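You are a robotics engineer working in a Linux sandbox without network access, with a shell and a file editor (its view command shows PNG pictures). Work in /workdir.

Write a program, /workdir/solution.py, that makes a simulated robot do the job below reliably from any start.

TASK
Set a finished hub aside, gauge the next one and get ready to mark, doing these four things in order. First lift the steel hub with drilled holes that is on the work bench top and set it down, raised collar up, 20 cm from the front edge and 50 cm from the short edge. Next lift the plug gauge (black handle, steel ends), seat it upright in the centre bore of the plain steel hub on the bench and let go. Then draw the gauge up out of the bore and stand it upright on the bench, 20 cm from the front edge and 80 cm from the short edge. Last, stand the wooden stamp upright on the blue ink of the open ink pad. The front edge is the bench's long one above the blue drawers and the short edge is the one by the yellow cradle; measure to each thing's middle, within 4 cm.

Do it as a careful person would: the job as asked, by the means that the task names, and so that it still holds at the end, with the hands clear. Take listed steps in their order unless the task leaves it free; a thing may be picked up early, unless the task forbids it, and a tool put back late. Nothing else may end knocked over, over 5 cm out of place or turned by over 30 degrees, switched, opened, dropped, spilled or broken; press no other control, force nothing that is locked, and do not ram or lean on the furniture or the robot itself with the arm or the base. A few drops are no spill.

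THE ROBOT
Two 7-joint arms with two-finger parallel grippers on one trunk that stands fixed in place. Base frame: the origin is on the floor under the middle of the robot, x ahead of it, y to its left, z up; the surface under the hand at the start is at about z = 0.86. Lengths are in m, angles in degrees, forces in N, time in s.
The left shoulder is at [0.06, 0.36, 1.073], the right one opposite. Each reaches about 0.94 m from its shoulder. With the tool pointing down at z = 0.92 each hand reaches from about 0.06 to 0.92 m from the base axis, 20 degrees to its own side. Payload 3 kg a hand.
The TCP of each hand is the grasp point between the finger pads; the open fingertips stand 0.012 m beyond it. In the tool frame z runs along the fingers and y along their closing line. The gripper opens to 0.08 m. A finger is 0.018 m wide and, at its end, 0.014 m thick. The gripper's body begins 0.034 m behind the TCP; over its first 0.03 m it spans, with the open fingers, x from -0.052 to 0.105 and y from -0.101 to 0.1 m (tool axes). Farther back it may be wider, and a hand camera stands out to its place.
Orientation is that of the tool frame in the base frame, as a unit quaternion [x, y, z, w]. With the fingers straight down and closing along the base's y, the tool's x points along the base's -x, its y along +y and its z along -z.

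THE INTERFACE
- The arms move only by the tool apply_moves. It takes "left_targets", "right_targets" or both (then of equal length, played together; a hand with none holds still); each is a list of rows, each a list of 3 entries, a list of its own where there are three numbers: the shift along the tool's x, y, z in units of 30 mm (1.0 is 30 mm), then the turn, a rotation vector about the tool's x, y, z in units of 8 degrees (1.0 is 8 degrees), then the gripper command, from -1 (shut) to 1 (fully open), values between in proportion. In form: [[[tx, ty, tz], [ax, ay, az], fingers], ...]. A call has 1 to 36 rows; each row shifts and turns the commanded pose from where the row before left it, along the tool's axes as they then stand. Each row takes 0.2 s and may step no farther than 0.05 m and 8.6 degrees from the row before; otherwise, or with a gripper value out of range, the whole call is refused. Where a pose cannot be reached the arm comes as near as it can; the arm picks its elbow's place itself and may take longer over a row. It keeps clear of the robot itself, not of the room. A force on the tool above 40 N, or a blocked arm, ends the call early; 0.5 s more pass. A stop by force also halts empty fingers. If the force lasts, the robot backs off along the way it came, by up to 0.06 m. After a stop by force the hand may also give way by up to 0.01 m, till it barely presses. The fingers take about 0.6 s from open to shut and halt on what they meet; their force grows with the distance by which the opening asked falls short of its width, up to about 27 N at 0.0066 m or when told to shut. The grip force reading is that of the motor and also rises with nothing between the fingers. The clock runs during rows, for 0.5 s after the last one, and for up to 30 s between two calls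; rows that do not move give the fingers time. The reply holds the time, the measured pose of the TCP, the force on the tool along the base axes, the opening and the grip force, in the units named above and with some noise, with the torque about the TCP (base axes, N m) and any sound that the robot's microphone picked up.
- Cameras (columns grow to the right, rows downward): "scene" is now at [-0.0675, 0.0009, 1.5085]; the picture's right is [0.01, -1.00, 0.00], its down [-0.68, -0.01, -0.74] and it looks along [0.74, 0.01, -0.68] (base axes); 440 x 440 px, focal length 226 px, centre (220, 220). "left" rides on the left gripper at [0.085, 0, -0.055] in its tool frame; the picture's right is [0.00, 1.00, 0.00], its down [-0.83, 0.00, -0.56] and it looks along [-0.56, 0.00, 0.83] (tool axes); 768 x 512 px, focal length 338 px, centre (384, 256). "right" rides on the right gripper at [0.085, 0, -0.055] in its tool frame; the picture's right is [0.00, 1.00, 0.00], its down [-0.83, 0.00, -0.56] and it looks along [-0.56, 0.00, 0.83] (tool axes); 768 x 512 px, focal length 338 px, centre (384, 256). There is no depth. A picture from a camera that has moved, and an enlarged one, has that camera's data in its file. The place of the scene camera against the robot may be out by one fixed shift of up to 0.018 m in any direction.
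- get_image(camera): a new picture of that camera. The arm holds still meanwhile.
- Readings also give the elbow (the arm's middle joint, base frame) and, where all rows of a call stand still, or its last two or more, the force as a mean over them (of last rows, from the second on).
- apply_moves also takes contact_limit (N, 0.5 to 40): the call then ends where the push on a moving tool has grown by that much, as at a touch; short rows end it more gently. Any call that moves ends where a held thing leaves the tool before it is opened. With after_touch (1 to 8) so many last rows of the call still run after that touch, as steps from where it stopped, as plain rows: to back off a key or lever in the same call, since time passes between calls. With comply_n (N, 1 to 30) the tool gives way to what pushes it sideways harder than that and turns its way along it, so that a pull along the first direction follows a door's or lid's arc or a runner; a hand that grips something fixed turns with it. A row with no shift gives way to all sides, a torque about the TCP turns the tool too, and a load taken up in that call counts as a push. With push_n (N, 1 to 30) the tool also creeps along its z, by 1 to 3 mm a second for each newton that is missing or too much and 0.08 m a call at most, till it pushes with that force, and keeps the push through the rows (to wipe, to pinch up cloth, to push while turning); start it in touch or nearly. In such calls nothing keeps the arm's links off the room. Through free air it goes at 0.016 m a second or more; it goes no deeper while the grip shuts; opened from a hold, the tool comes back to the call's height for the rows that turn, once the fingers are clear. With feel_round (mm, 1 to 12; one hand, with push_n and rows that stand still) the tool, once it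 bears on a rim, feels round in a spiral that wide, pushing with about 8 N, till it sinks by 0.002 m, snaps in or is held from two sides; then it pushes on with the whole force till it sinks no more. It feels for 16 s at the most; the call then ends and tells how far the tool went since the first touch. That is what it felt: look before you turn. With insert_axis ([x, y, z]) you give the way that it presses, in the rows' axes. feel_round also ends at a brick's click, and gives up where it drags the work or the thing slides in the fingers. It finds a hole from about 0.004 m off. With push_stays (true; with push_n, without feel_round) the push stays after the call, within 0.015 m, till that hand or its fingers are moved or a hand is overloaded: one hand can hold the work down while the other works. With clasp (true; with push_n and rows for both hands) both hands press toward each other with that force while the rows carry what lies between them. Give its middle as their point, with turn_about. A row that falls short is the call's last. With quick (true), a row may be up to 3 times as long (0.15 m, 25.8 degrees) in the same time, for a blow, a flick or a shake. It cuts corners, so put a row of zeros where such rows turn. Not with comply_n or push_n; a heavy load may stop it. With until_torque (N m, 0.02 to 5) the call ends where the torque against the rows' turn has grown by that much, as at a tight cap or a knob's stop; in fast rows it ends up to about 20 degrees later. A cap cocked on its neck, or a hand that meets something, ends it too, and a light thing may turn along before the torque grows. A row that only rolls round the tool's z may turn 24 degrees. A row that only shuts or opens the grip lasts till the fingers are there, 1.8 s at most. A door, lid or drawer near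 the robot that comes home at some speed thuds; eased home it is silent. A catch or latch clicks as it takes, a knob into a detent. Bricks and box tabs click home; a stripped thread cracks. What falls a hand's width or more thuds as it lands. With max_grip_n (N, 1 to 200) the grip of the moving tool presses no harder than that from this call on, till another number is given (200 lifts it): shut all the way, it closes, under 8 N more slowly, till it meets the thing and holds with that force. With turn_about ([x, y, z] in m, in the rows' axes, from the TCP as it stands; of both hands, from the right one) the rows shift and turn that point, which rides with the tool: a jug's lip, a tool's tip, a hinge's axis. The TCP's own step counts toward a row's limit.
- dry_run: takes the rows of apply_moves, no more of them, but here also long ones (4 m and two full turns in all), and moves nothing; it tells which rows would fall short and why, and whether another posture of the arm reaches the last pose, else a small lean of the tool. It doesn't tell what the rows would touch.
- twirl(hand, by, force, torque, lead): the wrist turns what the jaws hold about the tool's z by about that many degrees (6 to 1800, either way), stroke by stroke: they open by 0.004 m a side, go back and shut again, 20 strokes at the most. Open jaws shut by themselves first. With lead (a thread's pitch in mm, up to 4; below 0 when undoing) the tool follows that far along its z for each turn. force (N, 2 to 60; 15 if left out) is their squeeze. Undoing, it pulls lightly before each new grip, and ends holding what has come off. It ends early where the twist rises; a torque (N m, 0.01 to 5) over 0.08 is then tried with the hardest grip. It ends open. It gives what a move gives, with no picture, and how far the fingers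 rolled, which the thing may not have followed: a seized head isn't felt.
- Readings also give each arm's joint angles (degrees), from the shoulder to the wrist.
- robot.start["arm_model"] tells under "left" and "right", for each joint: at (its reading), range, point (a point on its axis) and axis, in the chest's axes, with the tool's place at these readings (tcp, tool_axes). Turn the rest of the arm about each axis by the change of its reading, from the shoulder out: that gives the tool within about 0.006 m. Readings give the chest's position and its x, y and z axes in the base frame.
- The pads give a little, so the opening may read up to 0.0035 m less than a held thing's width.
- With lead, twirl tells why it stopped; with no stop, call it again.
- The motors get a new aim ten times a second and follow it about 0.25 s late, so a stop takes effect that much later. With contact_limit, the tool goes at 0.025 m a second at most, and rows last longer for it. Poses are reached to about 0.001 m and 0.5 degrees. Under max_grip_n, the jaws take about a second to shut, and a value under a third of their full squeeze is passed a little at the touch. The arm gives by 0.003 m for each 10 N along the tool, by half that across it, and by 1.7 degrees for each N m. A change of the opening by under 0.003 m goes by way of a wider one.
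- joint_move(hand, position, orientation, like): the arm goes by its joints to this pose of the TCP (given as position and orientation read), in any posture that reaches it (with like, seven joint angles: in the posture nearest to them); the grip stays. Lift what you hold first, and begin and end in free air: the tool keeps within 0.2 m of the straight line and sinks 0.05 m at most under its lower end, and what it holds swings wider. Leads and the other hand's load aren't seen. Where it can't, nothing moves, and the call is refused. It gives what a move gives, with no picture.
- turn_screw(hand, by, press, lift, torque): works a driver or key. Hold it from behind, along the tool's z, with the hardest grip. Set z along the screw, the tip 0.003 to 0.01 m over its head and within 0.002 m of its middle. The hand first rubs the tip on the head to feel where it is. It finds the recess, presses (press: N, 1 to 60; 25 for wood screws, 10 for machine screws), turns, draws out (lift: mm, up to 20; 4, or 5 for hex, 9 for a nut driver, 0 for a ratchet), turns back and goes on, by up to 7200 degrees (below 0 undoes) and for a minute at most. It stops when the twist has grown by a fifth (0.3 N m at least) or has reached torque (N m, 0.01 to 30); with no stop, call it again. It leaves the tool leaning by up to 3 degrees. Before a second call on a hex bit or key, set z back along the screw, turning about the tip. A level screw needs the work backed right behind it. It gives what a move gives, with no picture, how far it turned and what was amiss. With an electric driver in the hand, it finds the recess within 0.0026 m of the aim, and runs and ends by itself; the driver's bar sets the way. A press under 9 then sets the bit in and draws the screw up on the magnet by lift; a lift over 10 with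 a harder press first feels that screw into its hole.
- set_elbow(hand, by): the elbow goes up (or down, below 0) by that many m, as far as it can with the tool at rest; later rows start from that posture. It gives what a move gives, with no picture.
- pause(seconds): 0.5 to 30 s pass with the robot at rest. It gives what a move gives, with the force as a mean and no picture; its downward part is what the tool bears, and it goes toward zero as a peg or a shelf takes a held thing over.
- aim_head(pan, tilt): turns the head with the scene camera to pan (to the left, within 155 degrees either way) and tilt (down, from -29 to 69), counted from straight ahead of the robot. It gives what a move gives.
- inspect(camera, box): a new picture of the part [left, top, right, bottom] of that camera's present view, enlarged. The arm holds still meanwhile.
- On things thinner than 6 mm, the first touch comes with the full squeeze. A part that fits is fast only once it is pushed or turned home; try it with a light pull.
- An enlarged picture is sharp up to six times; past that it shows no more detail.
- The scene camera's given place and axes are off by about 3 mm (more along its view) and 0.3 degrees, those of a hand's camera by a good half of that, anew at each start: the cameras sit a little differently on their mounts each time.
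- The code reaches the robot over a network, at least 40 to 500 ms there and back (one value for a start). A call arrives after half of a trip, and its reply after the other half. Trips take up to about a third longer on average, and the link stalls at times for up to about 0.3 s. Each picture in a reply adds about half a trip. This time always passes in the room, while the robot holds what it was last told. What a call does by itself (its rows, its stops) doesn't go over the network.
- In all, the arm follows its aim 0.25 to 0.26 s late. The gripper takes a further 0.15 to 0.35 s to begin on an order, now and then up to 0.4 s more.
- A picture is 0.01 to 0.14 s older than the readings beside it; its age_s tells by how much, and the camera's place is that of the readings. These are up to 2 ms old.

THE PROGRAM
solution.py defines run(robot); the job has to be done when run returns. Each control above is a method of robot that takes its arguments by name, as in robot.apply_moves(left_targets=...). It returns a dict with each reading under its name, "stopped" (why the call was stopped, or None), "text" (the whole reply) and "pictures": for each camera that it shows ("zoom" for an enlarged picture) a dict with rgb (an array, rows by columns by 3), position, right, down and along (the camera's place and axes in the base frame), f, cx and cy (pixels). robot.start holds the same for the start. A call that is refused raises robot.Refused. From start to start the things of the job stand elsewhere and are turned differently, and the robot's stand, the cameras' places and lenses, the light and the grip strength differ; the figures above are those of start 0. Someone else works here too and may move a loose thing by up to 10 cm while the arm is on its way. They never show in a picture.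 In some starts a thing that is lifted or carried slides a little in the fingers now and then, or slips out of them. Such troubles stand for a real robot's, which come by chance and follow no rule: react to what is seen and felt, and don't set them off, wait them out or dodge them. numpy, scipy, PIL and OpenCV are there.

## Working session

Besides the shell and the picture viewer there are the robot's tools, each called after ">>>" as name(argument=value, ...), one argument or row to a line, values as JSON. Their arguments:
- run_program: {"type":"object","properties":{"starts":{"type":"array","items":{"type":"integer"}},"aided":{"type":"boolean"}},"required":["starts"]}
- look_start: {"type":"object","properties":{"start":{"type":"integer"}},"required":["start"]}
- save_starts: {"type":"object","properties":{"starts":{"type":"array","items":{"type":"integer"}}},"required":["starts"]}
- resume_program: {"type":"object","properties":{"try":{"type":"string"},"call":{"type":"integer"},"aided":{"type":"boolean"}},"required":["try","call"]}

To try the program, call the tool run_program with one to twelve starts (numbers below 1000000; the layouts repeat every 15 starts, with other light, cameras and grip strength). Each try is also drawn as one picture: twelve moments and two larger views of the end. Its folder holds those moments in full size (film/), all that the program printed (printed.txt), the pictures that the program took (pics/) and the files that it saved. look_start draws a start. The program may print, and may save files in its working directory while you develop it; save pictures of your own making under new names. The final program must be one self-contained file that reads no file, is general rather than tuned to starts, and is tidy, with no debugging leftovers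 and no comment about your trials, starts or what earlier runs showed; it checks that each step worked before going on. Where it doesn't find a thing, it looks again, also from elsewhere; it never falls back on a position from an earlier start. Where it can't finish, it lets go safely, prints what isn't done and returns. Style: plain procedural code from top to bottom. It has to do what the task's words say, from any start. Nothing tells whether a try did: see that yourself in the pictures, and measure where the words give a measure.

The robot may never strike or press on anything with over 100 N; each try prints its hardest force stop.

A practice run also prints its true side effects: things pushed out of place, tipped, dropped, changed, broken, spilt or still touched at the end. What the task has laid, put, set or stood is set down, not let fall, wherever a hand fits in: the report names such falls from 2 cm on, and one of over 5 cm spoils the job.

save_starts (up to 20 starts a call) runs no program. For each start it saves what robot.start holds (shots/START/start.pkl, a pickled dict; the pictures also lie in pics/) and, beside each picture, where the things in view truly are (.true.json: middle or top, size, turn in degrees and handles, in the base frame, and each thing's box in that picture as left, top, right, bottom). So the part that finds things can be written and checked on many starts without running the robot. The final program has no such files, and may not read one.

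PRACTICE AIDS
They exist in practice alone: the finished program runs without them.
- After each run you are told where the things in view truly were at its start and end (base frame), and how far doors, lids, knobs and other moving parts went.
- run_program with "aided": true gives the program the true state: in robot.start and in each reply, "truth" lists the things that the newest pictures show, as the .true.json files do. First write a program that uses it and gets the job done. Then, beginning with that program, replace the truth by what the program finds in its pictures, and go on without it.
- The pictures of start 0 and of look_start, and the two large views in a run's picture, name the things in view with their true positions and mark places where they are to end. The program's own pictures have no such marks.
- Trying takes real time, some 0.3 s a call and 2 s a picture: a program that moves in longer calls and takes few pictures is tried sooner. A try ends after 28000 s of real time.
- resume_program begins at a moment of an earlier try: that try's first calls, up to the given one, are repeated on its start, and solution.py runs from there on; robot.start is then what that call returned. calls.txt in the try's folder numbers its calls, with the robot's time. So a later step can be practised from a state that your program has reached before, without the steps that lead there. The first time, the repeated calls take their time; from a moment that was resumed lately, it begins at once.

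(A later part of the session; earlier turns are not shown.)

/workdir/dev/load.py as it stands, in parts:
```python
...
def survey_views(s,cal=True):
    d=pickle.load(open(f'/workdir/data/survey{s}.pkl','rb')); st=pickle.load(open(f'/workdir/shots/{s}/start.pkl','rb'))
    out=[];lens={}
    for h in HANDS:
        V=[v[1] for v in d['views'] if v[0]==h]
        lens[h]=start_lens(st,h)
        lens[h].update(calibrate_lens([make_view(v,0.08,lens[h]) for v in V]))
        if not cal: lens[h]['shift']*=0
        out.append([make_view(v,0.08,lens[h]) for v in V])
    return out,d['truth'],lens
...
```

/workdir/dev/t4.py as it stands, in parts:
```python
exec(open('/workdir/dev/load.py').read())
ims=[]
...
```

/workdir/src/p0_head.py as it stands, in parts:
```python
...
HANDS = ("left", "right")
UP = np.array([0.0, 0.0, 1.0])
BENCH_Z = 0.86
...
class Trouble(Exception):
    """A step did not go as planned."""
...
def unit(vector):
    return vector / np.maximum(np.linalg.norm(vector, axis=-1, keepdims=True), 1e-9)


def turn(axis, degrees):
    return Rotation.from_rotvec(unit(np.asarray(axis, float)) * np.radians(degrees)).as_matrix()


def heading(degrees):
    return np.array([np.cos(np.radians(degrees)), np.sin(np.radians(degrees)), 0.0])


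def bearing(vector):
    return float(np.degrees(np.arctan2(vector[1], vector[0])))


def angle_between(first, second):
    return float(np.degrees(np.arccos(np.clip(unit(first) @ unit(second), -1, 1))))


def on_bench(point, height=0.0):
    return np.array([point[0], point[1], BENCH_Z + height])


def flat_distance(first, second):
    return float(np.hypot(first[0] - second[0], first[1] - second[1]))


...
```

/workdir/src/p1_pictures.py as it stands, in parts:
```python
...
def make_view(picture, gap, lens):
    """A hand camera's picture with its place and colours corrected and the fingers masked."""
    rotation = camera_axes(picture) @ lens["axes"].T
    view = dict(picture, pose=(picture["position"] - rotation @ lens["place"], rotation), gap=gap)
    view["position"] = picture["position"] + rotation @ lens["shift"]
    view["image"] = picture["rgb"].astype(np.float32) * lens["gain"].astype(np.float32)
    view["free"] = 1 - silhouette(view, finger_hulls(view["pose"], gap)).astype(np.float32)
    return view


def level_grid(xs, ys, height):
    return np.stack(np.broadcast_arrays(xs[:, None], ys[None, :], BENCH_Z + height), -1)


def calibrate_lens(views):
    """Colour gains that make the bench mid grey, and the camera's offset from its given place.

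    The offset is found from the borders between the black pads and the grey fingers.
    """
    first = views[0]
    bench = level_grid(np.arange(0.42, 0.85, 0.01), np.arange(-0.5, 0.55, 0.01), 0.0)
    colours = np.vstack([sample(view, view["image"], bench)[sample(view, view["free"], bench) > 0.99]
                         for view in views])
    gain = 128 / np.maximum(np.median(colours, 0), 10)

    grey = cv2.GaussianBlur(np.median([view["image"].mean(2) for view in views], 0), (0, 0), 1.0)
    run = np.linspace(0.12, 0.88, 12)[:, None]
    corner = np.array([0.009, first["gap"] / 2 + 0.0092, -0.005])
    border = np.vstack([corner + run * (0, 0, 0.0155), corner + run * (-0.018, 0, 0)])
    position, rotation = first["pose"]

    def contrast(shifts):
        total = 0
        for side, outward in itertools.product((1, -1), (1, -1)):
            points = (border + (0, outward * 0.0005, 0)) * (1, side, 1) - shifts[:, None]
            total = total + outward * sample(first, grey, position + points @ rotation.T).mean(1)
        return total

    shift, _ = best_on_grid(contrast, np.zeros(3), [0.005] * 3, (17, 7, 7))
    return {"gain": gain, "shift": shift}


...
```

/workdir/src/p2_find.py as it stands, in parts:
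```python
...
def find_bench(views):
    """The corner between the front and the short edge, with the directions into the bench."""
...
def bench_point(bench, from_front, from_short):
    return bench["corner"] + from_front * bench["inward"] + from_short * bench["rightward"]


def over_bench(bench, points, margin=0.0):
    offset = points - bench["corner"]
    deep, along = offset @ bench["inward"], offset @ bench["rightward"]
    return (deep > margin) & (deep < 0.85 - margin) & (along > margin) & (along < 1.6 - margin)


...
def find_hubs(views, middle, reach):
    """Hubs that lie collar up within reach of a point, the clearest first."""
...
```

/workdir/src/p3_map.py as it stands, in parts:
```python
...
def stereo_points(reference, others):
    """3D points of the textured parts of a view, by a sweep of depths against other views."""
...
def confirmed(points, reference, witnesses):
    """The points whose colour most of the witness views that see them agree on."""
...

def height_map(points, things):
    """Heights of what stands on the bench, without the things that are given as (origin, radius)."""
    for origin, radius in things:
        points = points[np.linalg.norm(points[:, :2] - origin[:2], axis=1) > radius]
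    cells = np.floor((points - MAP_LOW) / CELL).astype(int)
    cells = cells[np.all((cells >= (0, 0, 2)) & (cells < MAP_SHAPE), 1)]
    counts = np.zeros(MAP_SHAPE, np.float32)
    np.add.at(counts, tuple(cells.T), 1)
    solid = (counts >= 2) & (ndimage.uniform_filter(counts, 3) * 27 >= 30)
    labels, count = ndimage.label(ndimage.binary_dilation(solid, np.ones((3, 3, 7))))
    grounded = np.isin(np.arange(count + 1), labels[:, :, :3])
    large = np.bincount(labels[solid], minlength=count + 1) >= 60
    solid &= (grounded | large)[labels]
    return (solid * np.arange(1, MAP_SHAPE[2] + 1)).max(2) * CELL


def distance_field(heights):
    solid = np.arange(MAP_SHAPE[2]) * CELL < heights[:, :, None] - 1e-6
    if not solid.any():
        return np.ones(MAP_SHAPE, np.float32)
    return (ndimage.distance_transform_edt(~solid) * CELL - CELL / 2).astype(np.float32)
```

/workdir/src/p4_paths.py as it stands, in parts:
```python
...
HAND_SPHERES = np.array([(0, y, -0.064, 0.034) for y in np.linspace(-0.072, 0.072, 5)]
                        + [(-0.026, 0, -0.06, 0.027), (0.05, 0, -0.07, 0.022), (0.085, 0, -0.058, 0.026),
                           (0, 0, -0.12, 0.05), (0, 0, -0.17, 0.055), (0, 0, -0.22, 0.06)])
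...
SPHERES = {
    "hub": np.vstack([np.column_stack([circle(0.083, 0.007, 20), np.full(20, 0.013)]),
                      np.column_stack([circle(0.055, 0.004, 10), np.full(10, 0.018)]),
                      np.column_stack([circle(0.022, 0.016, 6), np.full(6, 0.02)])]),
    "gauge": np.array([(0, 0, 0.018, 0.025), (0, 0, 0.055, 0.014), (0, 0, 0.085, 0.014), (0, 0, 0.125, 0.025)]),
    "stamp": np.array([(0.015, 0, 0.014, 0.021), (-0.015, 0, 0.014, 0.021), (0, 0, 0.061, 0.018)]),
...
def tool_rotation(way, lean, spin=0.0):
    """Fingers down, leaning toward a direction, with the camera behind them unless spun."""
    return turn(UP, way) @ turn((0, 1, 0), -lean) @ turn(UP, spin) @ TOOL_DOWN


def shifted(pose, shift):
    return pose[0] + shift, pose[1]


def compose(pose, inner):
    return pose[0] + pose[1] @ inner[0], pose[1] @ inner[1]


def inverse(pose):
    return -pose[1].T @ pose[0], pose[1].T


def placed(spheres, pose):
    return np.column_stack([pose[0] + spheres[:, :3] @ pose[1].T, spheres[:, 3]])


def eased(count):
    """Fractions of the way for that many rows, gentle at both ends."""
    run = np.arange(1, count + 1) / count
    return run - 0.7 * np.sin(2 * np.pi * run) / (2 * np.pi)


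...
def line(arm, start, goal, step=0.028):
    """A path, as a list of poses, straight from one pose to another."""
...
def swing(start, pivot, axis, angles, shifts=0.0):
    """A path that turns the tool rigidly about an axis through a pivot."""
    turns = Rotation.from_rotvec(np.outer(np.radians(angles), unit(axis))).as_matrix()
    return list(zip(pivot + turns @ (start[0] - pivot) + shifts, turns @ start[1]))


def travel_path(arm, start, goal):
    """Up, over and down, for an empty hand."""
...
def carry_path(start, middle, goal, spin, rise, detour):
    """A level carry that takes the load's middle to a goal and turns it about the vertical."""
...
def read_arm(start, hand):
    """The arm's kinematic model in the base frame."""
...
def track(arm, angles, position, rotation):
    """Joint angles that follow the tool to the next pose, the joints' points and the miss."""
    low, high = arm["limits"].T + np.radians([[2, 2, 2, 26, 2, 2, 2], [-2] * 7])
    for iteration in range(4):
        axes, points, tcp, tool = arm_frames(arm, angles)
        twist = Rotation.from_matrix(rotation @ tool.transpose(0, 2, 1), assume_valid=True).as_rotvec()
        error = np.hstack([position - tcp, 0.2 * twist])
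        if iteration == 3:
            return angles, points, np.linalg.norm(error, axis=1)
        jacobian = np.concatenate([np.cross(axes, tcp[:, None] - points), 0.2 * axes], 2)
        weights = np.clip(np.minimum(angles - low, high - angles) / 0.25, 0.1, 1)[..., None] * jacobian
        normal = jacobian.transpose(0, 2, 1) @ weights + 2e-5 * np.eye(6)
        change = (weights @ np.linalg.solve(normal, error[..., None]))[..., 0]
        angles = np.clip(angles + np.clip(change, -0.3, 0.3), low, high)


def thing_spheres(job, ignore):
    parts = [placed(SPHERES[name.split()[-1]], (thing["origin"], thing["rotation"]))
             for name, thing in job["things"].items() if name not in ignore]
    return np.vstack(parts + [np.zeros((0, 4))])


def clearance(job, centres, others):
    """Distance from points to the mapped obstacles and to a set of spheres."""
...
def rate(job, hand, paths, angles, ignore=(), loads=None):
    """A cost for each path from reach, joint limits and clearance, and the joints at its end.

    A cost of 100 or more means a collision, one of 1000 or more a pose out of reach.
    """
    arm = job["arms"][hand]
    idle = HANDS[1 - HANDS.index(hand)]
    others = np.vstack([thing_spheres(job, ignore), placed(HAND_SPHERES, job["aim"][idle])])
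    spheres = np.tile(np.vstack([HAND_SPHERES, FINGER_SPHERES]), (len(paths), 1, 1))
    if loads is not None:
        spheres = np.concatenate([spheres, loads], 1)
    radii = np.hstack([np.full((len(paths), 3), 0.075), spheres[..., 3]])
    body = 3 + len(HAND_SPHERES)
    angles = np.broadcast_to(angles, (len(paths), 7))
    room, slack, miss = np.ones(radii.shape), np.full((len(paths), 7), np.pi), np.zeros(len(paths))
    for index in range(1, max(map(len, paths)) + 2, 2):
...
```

```bash
cd /workdir; grep -rhoE "stopped in row [0-9]+.{0,400}" runs/00[4-9]*/printed.txt | sed -E 's/[0-9]+(\.[0-9]+)?/N/g' | cut -c1-420 | sort | uniq -c | sort -rn | head -8; cat runs/005_start0/calls.txt | sed -n '1,6p' | cut -c1-200
```

```text
      4 stopped in row N (left hand): the force on the tool changed by as much as was asked; the commanded 
      2 stopped in row N (left hand): the force on the tool passed its limit at N N (the readings are from after the stop); the commanded pose is now the measured one []
      1 stopped in row N (right hand): the force on the tool passed its limit at N N (the readings are from after the stop); the commanded pose is now the measured one []
      1 stopped in row N (right hand): the force on the tool passed its limit at N N (the readings are from after the stop); the commanded pose is now the measured one
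      1 stopped in row N (right hand): the force on the tool changed by as much as was asked; the commanded pose now lies on the row's line, as far along as the tool got []
      1 stopped in row N (right hand): the force on the tool changed by as much as was asked; the commanded pose now lies on the row's line, as far along as the tool got
      1 stopped in row N (left hand): the held thing left the tool; the commanded pose is now the measured 
      1 stopped in row N (left hand): the force on the tool passed its limit at N N (the readings are from after the stop); the commanded pose is now the measured one
1 2.2 s apply_moves
2 3.4 s pause
3 4.5 s pause
4 5.6 s apply_moves
5 6.7 s pause
6 9.6 s apply_moves
```

```bash
cd /workdir; python - <<'E'
s=open('src/p4_paths.py').read()
s=s.replace('''        twist = Rotation.from_matrix(rotation @ tool.transpose(0, 2, 1), assume_valid=True).as_rotvec()
''','''        twist = 0.5 * np.cross(tool, rotation, axis=1).sum(2)
''')
s=s.replace('placed(HAND_SPHERES, job["aim"][idle])','placed(HAND_SPHERES, rest_pose(idle))')
s=s.replace('''def shifted(pose''','''def rest_pose(hand):
    return np.array([0.38, 0.56 if hand == "left" else -0.56, 1.25]), tool_rotation(0, 0)


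def shifted(pose''')
open('src/p4_paths.py','w').write(s)
E
cat > src/p5_robot.py <<'E'

# ---------------------------------------------------------------- moving and looking

OPEN, SHUT = 1.0, -1.0

# Left position, right position and lean: one view of the bench's front, three for stereo.
SURVEY = [((0.38, 0.56, 1.25), (0.38, -0.27, 1.25), -12),
          ((0.43, 0.36, 1.27), (0.43, -0.23, 1.27), 24),
          ((0.47, 0.28, 1.32), (0.47, -0.31, 1.32), 24),
          ((0.50, 0.36, 1.37), (0.50, -0.23, 1.37), 24)]


def measured(job, hand):
    reading = job["reading"]
    return np.array(reading[hand + "_position"]), Rotation.from_quat(reading[hand + "_orientation"]).as_matrix()


def joint_angles(job, hand):
    return np.radians(job["reading"][hand + "_joint angles"])


def finger_gap(job, hand):
    return job["reading"][hand + "_finger_gap"]


def rows_along(start, path, grip):
    rows = []
    for pose in path:
        shift, rotation = compose(inverse(start), pose)
        rows.append([(shift / 0.03).tolist(),
                     (Rotation.from_matrix(rotation).as_rotvec(degrees=True) / 8).tolist(), grip])
        start = pose
    return rows


def follow(job, paths, touch=None):
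    """Move the hands along their paths. Returns whether a touch of that force ended the move."""
    options = {} if touch is None else {"contact_limit": touch}
    length = max(map(len, paths.values()))
    for first in range(0, length, 36):
        parts = {hand: (path + path[-1:] * (length - len(path)))[first:first + 36] for hand, path in paths.items()}
        rows = {hand + "_targets": rows_along(job["aim"][hand], part, job["grip"][hand])
                for hand, part in parts.items()}
        job["reading"] = job["robot"].apply_moves(**rows, **options)
        stopped = job["reading"]["stopped"]
        for hand, part in parts.items():
            now = measured(job, hand)
            if stopped and "as much as was asked" in stopped:
                way = unit(part[-1][0] - job["aim"][hand][0])
                job["aim"][hand] = (part[-1][0] + way * (way @ (now[0] - part[-1][0])), part[-1][1])
                return True
            astray = (np.linalg.norm(now[0] - part[-1][0]) > 0.02
                      or Rotation.from_matrix(now[1].T @ part[-1][1]).magnitude() > np.radians(5))
            if stopped or astray:
                job["aim"].update({other: measured(job, other) for other in parts})
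                raise Trouble(stopped or f"the {hand} hand fell short of its pose")
            job["aim"][hand] = part[-1]
    return False


def move(job, hand, goal, step=0.028, touch=None):
    return follow(job, {hand: line(job["arms"][hand], job["aim"][hand], goal, step) + [goal]}, touch)


def move_exactly(job, hand, goal, step=0.028):
    """Move through free air, then take out what the arm has fallen short by."""
    move(job, hand, goal, step)
    for _ in range(2):
        follow(job, {hand: [goal] * 2})
        if np.linalg.norm(measured(job, hand)[0] - goal[0]) < 0.0006:
            break
        job["aim"][hand] = measured(job, hand)
    follow(job, {hand: [goal]})


def set_grip(job, hand, grip):
    job["grip"][hand] = grip
    follow(job, {hand: [job["aim"][hand]]})


def borne_weight(job, hand):
    job["reading"] = job["robot"].pause(seconds=0.5)
    return -job["reading"][hand + "_mean force"][2]


def in_reach(job, hand, path):
    """The robot's own verdict on a path from where the hand is."""
    picked = [path[i] for i in np.unique(np.linspace(0, len(path) - 1, 34).round().astype(int))]
    try:
        reply = job["robot"].dry_run(**{hand + "_targets": rows_along(job["aim"][hand], picked, job["grip"][hand])})
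    except job["robot"].Refused:
        return True
    return "short" not in reply["text"]


def park(job, hand):
    if np.linalg.norm(job["aim"][hand][0] - rest_pose(hand)[0]) > 0.01:
        follow(job, {hand: travel_path(job["arms"][hand], job["aim"][hand], rest_pose(hand))})


def take_view(job, hand):
    picture = job["robot"].get_image(camera=hand)["pictures"][hand]
    return make_view(picture, finger_gap(job, hand), job["lens"][hand])


def find(name, views, middle, reach):
    if name.endswith("hub"):
        hubs = [hub for hub in find_hubs(views, middle, reach) if (hub["holes"] > 0.2) == (name == "drilled hub")]
        return dict(hubs[0], rotation=np.eye(3)) if hubs else None
    return {"gauge": find_gauge, "stamp": find_stamp, "ink": find_ink}[name](views, middle, reach)


def look_again(job, hand, name):
    """Find a thing anew in the hand's picture; returns how far it is from where it was thought to be."""
    known = job["things"][name]
    found = find(name, [take_view(job, hand)], known["origin"], 0.14)
    if found is None:
        raise Trouble(f"the {name} is not in sight where it was")
    job["things"][name] = found
    return flat_distance(found["origin"], known["origin"])


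def survey_views(job, offset):
    views = {hand: [] for hand in HANDS}
    for *positions, lean in SURVEY:
        goals = [(np.add(position, offset), tool_rotation(0, lean)) for position in positions]
        follow(job, {hand: line(job["arms"][hand], job["aim"][hand], goal) + [goal]
                     for hand, goal in zip(HANDS, goals)})
        for hand in HANDS:
            views[hand].append(take_view(job, hand))
    return views


def survey(job, wanted):
    """Look over the bench with both hands, from other places too if a wanted thing is missing."""
    job["things"] = {}
    for offset in ((0, 0, 0), (-0.06, -0.1, -0.03), (0.06, 0.1, 0.02)):
        views = survey_views(job, offset)
        if "field" not in job:
            for hand in HANDS:
                job["lens"][hand].update(calibrate_lens(views[hand], job["lens"][hand]))
                views[hand] = [make_view(view["picture"], view["gap"], job["lens"][hand]) for view in views[hand]]
        job["bench"] = job.get("bench") or find_bench([views[hand][0] for hand in HANDS])
        for name in THINGS:
            found = job["things"].get(name) or find(name, views["left"] + views["right"], on_bench((0.7, 0)), 0.7)
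            if found:
                job["things"][name] = found
        points = [confirmed(stereo_points(views[hand][2], views[hand][1::2]), views[hand][2],
                            views[hand][:1] + views[other]) for hand, other in zip(HANDS, HANDS[::-1])]
        job["field"] = distance_field(height_map(np.vstack(points), thing_spheres(job, ())))
        if job["bench"] and all(name in job["things"] for name in wanted):
            return
    missing = [name for name in wanted if name not in job["things"]]
    raise Trouble("not found: " + (", ".join(missing) or "the bench's edges"))

E
python - <<'E'
s=open('/workdir/src/p3_map.py').read()
old=s[s.index('def height_map'):s.index('    cells = np.floor')]
s=s.replace(old,'''def height_map(points, known):
    """Heights of what stands on the bench, without the things that the known spheres cover."""
    for *centre, radius in known:
        points = points[np.linalg.norm(points - centre, axis=1) > radius + 0.022]
''')
open('/workdir/src/p3_map.py','w').write(s)
s=open('/workdir/src/p1_pictures.py').read()
s=s.replace('view = dict(picture, pose=(picture["position"] - rotation @ lens["place"], rotation), gap=gap)','view = dict(picture, picture=picture, gap=gap, pose=(picture["position"] - rotation @ lens["place"], rotation))')
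s=s.replace('def calibrate_lens(views):','def calibrate_lens(views, lens):').replace('return {"gain": gain, "shift": shift}','return {"gain": lens["gain"] * gain, "shift": lens["shift"] + shift}')
open('/workdir/src/p1_pictures.py','w').write(s)
s=open('/workdir/src/p0_head.py').read()
s=s.replace('UP = np','THINGS = ("drilled hub", "plain hub", "gauge", "stamp", "ink")\nUP = np')
open('/workdir/src/p0_head.py','w').write(s)
s=open('/workdir/dev/load.py').read()
s=s.replace("for v in V]))","for v in V],lens[h]))")
open('/workdir/dev/load.py','w').write(s)
E
cat > src/p6_plans.py <<'E'

# ---------------------------------------------------------------- choosing grasps and routes

HOVER = 0.075
HOOK_RADIUS, HOOK_HEIGHT, HUB_TIP = 0.0585, 0.015, 70.0
GRIP_HEIGHT = {"gauge": 0.129, "stamp": 0.059}
GRIP_WIDTH = {"drilled hub": 0.0714, "gauge": 0.046, "stamp": 0.031}


def thing_pose(job, name):
    return job["things"][name]["origin"], job["things"][name]["rotation"]


def upright(rotation):
    return rotation[2, 2] > 0.9


def tip_up(grasp, origin, out):
    """Tip the hub on to the far side of its rim, led a little upward against the arm's sag."""
    run = eased(36)
    lead = 0.003 * np.minimum(run * 25, 1)[:, None] * UP
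    return swing(grasp, origin - 0.094 * out, np.cross(out, UP), run * HUB_TIP, lead)


def tip_down(pose, held):
    """Lay the hub, which stands on its rim, flat again."""
    origin, rotation = compose(pose, held)
    axis = unit(np.cross(rotation[:, 2], UP))
    pivot = origin + 0.094 * np.cross(axis, rotation[:, 2]) * -np.sign(np.cross(axis, rotation[:, 2])[2])
    return swing(pose, pivot, axis, eased(36) * angle_between(rotation[:, 2], UP))


def grasp_options(job, hand, name):
    """Grasps of a thing, each with a cost and the path that then takes up its weight.

    The hub is too heavy to hang by friction, so one finger goes in its bore and one on its rim,
    and it is tipped until it hangs on the first.
    """
    origin, rotation = thing_pose(job, name)
    radial = bearing(origin - job["arms"][hand]["points"][0])
    options = []
    if name == "drilled hub":
        for way, side, lean in itertools.product(range(0, 360, 15), (90, -90), (0, 14, -14)):
            out = heading(way)
            grasp = (origin + HOOK_RADIUS * out + (HOOK_HEIGHT + abs(lean) / 7000) * UP,
                     turn(out, lean) @ tool_rotation(way + side, 0))
            options.append({"grasp": grasp, "out": out, "lift": tip_up(grasp, origin, out), "cost": abs(lean) / 4})
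    else:
        leans = (20, 12, 30, 40, 50, 58) if name == "gauge" else (15, 0, 30, 45)
        for way, lean in itertools.product(range(-105, 106, 15), leans):
            grasp = (origin + GRIP_HEIGHT[name] * UP, tool_rotation(radial + way, lean))
            options.append({"grasp": grasp, "lift": [grasp], "cost": abs(way) / 60 + abs(lean - leans[0]) / 20})
    for option in options:
        option.update(hand=hand, middle=origin, hover=shifted(option["grasp"], HOVER * UP),
                      held=compose(inverse(option["grasp"]), (origin, rotation)))
    return options


def best_grasps(job, hand, name, count):
    arm = job["arms"][hand]
    if flat_distance(job["things"][name]["origin"], arm["points"][0]) > 0.95:
        return []
    options = grasp_options(job, hand, name)
    for option in options:
        option["approach"] = (travel_path(arm, job["aim"][hand], option["hover"])
                              + line(arm, option["hover"], option["grasp"]) + option["lift"])
    costs, angles = rate(job, hand, [option["approach"] for option in options], joint_angles(job, hand), [name])
    for option, cost, end in zip(options, costs, angles):
        option.update(cost=option["cost"] + cost, angles=end, pose=option["lift"][-1])
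    return sorted([option for option in options if option["cost"] < 100], key=lambda option: option["cost"])[:count]


def best_carries(job, hand, name, starts, target):
    """Routes from some starts to above a target, cheapest first.

    A target has its place, the things that it lies on or in, the height from which to set down,
    and for a thing that is to be aligned, the direction of its long side.
    """
    options = []
    for start in starts:
        spins = [(spin, abs(spin) / 60) for spin in range(-120, 121, 20)]
        if "along" in target:
            square = target["along"] - bearing((start["pose"][1] @ start["held"][1])[:, 0])
            spins = [(spin + off, abs(spin) / 120 + abs(off) / 8) for spin in (square % 180, square % 180 - 180)
                     for off in (0, -12, 12)]
        least = max(target["place"][2] + target["above"], target.get("clear", 0)) - start["middle"][2]
        for (spin, cost), (extra, detour) in itertools.product(spins, ROUTES):
            path = carry_path(start["pose"], start["middle"], target["place"] + target["above"] * UP,
                              spin, max(least, 0) + extra, detour)
            landed = shifted(path[-1], -target["above"] * UP)
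            ending = [landed] * 2 + (tip_down(landed, start["held"]) if name == "drilled hub" else [])
            options.append(dict(start, carry=path, ending=ending,
                                cost=start["cost"] + cost + 40 * extra + 6 * abs(detour)))
    if not options:
        return []
    loads = np.array([placed(SPHERES[name.split()[-1]], option["held"]) for option in options])
    costs, _ = rate(job, hand, [option["carry"] + option["ending"] for option in options],
                    np.array([option["angles"] for option in options]), [name, *target["on"]], loads)
    for option, cost in zip(options, costs):
        option["cost"] += cost
    return sorted([option for option in options if option["cost"] < 100], key=lambda option: option["cost"])


def plan_transfer(job, name, target):
    """The best hand, grasp and route that take a thing to a target, or None."""
    plans = []
    for hand in HANDS:
        if flat_distance(target["place"], job["arms"][hand]["points"][0]) < 0.95:
            for count in (6, 30):
                routes = best_carries(job, hand, name, best_grasps(job, hand, name, count), target)
                if routes:
                    break
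            plans += list({id(route["grasp"]): route for route in routes[::-1]}.values())
    for plan in sorted(plans, key=lambda plan: plan["cost"])[:12]:
        if in_reach(job, plan["hand"], plan["approach"] + plan["carry"] + plan["ending"]):
            return plan
    return None


def free_spot(job, name, wish, reach):
    """A place near the wished one where a thing has room."""
    steps = np.linspace(-reach, reach, 15)
    spots = level_grid(wish[0] + steps, wish[1] + steps, 0.0).reshape(-1, 3)
    spots = spots[(np.linalg.norm(spots - wish, axis=1) <= reach + 1e-6) & over_bench(job["bench"], spots, 0.08)]
    spheres = SPHERES[name.split()[-1]]
    room = (clearance(job, spots[:, None] + spheres[:, :3], thing_spheres(job, [name])) - spheres[:, 3]).min(1)
    return spots[np.argmax(np.minimum(room, reach) - 0.4 * np.linalg.norm(spots - wish, axis=1))]

E
sed -i 's/^GRIP_WIDTH = \(.*\)$/GRIP_WIDTH = \1\n\n# Extra height and sideways detour of a carry.\nROUTES = [(0, 0), (0, 0.07), (0, -0.07), (0, 0.15), (0, -0.15), (0.035, 0), (0.08, 0), (0.15, 0)]/' src/p6_plans.py
cat > dev/t5.py <<'E'
exec(open('/workdir/dev/load.py').read())
import os
class Dry:
    Refused=ValueError
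    def dry_run(self,**k): return {'text':'ok'}
def fake_job(s):
    f=f'/workdir/data/job{s}.pkl'
    if os.path.exists(f): job=pickle.load(open(f,'rb'))
    else:
        V,T,L=survey_views(s); st=pickle.load(open(f'/workdir/shots/{s}/start.pkl','rb'))
        job=dict(arms={h:read_arm(st,h) for h in HANDS},things={},reading={},aim={},grip={h:1 for h in HANDS})
        job['bench']=find_bench([V[0][0],V[1][0]])
        for n in THINGS: job['things'][n]=find(n,V[0]+V[1],on_bench((.7,0)),.7)
        P=np.vstack([confirmed(stereo_points(v[2],[v[1],v[3]]),v[2],[v[0]]+o) for v,o in zip(V,V[::-1])])
        job['field']=distance_field(height_map(P,thing_spheres(job,())))
        for h in HANDS:
            a=job['arms'][h]; q=a['at'][None]
            for p in line(a,(a['tcp'],a['tool']),rest_pose(h)): q,_,e=track(a,q,p[0][None],p[1][None])
            job['reading'][h+'_joint angles']=np.degrees(q[0]); job['aim'][h]=rest_pose(h)
        pickle.dump(job,open(f,'wb'))
    job['robot']=Dry(); return job
def say(job,n,p,t):
    if p is None: return f' | {n} NONE {time.time()-t:.0f}s'
    z=p['grasp'][1][:,2]; sp=(bearing((p['carry'][-1][1]@p['pose'][1].T)[:,0]))
    return f" | {n} {p['hand'][0]} c={p['cost']:.1f} "+(f"out={bearing(p['out']):.0f} cam={bearing(p['grasp'][1][:,0]):.0f} " if 'out' in p else f"way={bearing(-p['grasp'][1][:,0]):.0f} ")+f"lean={angle_between(z,-UP):.0f} spin={sp:.0f} up={max(q[0][2] for q in p['carry'])-p['pose'][0][2]:.3f} {time.time()-t:.0f}s"
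if __name__=='__main__':
  for s in (map(int,sys.argv[1:]) if len(sys.argv)>1 else range(15)):
    job=fake_job(s); T=job['things']; out=str(s); t=time.time()
    g=free_spot(job,'drilled hub',bench_point(job['bench'],.2,.5),.02)
    out+=say(job,'hub',plan_transfer(job,'drilled hub',dict(place=g,on=[],above=.018)),t); T['drilled hub']['origin']=g; t=time.time()
    out+=say(job,'g1',plan_transfer(job,'gauge',dict(place=T['plain hub']['origin'],on=['plain hub'],above=.046)),t); T['gauge']['origin']=T['plain hub']['origin']; t=time.time()
    g=free_spot(job,'gauge',bench_point(job['bench'],.2,.8),.02)
    out+=say(job,'g2',plan_transfer(job,'gauge',dict(place=g,on=['plain hub'],above=.015,clear=BENCH_Z+.046)),t); T['gauge']['origin']=g; t=time.time()
    out+=say(job,'st',plan_transfer(job,'stamp',dict(place=T['ink']['origin'],on=['ink'],above=.018,along=bearing(T['ink']['rotation'][:,0]))),t)
    print(out,flush=True)
E
export OMP_NUM_THREADS=1; (python dev/t5.py 0 1 2 3 4 5 6 7 > /tmp/a.txt 2>&1 & python dev/t5.py 8 9 10 11 12 13 14 > /tmp/b.txt 2>&1; wait); cat /tmp/a.txt /tmp/b.txt
```

```text
0 | hub l c=0.1 out=75 cam=165 lean=0 spin=0 up=0.018 4s | g1 l c=0.0 way=-19 lean=20 spin=-0 up=0.046 3s | g2 l c=0.0 way=-37 lean=20 spin=-0 up=0.046 3s | st r c=1.5 way=32 lean=15 spin=-64 up=0.032 1s
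1 | hub l c=0.0 out=75 cam=165 lean=0 spin=0 up=0.018 4s | g1 r c=0.0 way=29 lean=20 spin=0 up=0.046 8s | g2 r c=0.0 way=11 lean=20 spin=0 up=0.046 3s | st r c=0.5 way=15 lean=15 spin=39 up=0.032 4s
2 | hub l c=0.8 out=75 cam=165 lean=0 spin=0 up=0.018 5s | g1 r c=1.3 way=33 lean=40 spin=0 up=0.046 2s | g2 r c=0.0 way=20 lean=20 spin=-0 up=0.046 3s | st l c=1.0 way=-80 lean=15 spin=84 up=0.032 1s
3 | hub l c=2.4 out=75 cam=165 lean=0 spin=0 up=0.018 4s | g1 l c=0.0 way=-25 lean=20 spin=-0 up=0.046 3s | g2 l c=0.0 way=-27 lean=20 spin=0 up=0.046 3s | st r c=0.9 way=36 lean=0 spin=17 up=0.032 5s
4 | hub l c=4.8 out=-45 cam=-135 lean=14 spin=-60 up=0.018 8s | g1 r c=0.0 way=44 lean=20 spin=0 up=0.046 9s | g2 r c=0.0 way=10 lean=20 spin=0 up=0.046 3s | st r c=2.4 way=58 lean=0 spin=48 up=0.032 7s
5 | hub l c=0.0 out=75 cam=165 lean=0 spin=0 up=0.018 5s | g1 l c=0.0 way=-29 lean=20 spin=-0 up=0.046 3s | g2 l c=0.0 way=-36 lean=20 spin=-0 up=0.046 3s | st l c=1.1 way=-46 lean=0 spin=-38 up=0.032 2s
6 | hub l c=0.0 out=-75 cam=-165 lean=0 spin=0 up=0.018 5s | g1 r c=0.0 way=36 lean=20 spin=0 up=0.046 8s | g2 r c=0.0 way=13 lean=20 spin=0 up=0.046 3s | st r c=0.6 way=38 lean=15 spin=-0 up=0.032 5s
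7 | hub l c=0.8 out=75 cam=165 lean=0 spin=0 up=0.018 3s | g1 l c=0.0 way=-27 lean=20 spin=-0 up=0.046 3s | g2 l c=0.0 way=-34 lean=20 spin=-0 up=0.046 3s | st l c=0.7 way=-32 lean=15 spin=-52 up=0.032 2s
8 | hub r c=4.8 out=120 cam=-150 lean=14 spin=-0 up=0.018 7s | g1 r c=0.4 way=30 lean=20 spin=0 up=0.046 1s | g2 r c=0.4 way=3 lean=20 spin=0 up=0.046 1s | st r c=0.9 way=68 lean=15 spin=13 up=0.032 1s
9 | hub l c=0.0 out=-90 cam=180 lean=0 spin=-0 up=0.018 3s | g1 r c=0.0 way=30 lean=20 spin=0 up=0.046 1s | g2 r c=0.0 way=14 lean=20 spin=0 up=0.046 2s | st l c=0.1 way=-46 lean=15 spin=0 up=0.032 2s
10 | hub l c=0.0 out=75 cam=165 lean=0 spin=0 up=0.018 4s | g1 NONE 0s | g2 r c=0.4 way=11 lean=20 spin=0 up=0.046 1s | st r c=0.6 way=14 lean=15 spin=-46 up=0.032 5s
11 | hub l c=0.8 out=-45 cam=-135 lean=0 spin=-40 up=0.018 4s | g1 l c=0.0 way=-28 lean=20 spin=-0 up=0.046 3s | g2 l c=0.0 way=-16 lean=20 spin=-0 up=0.046 3s | st r c=2.1 way=81 lean=15 spin=67 up=0.032 1s
12 | hub l c=0.0 out=60 cam=150 lean=0 spin=-0 up=0.018 4s | g1 l c=0.0 way=-15 lean=20 spin=-0 up=0.046 3s | g2 l c=0.0 way=-27 lean=20 spin=-0 up=0.046 4s | st r c=1.6 way=37 lean=0 spin=-78 up=0.032 5s
13 | hub l c=1.1 out=-60 cam=-150 lean=0 spin=-20 up=0.018 6s | g1 r c=0.0 way=31 lean=20 spin=0 up=0.046 10s | g2 r c=0.0 way=8 lean=20 spin=0 up=0.046 2s | st l c=0.0 way=-48 lean=15 spin=-1 up=0.032 2s
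14 | hub l c=0.0 out=75 cam=165 lean=0 spin=0 up=0.018 9s | g1 l c=1.0 way=-19 lean=40 spin=-0 up=0.046 3s | g2 r c=0.0 way=11 lean=20 spin=0 up=0.046 3s | st r c=1.1 way=58 lean=15 spin=5 up=0.032 5s
```

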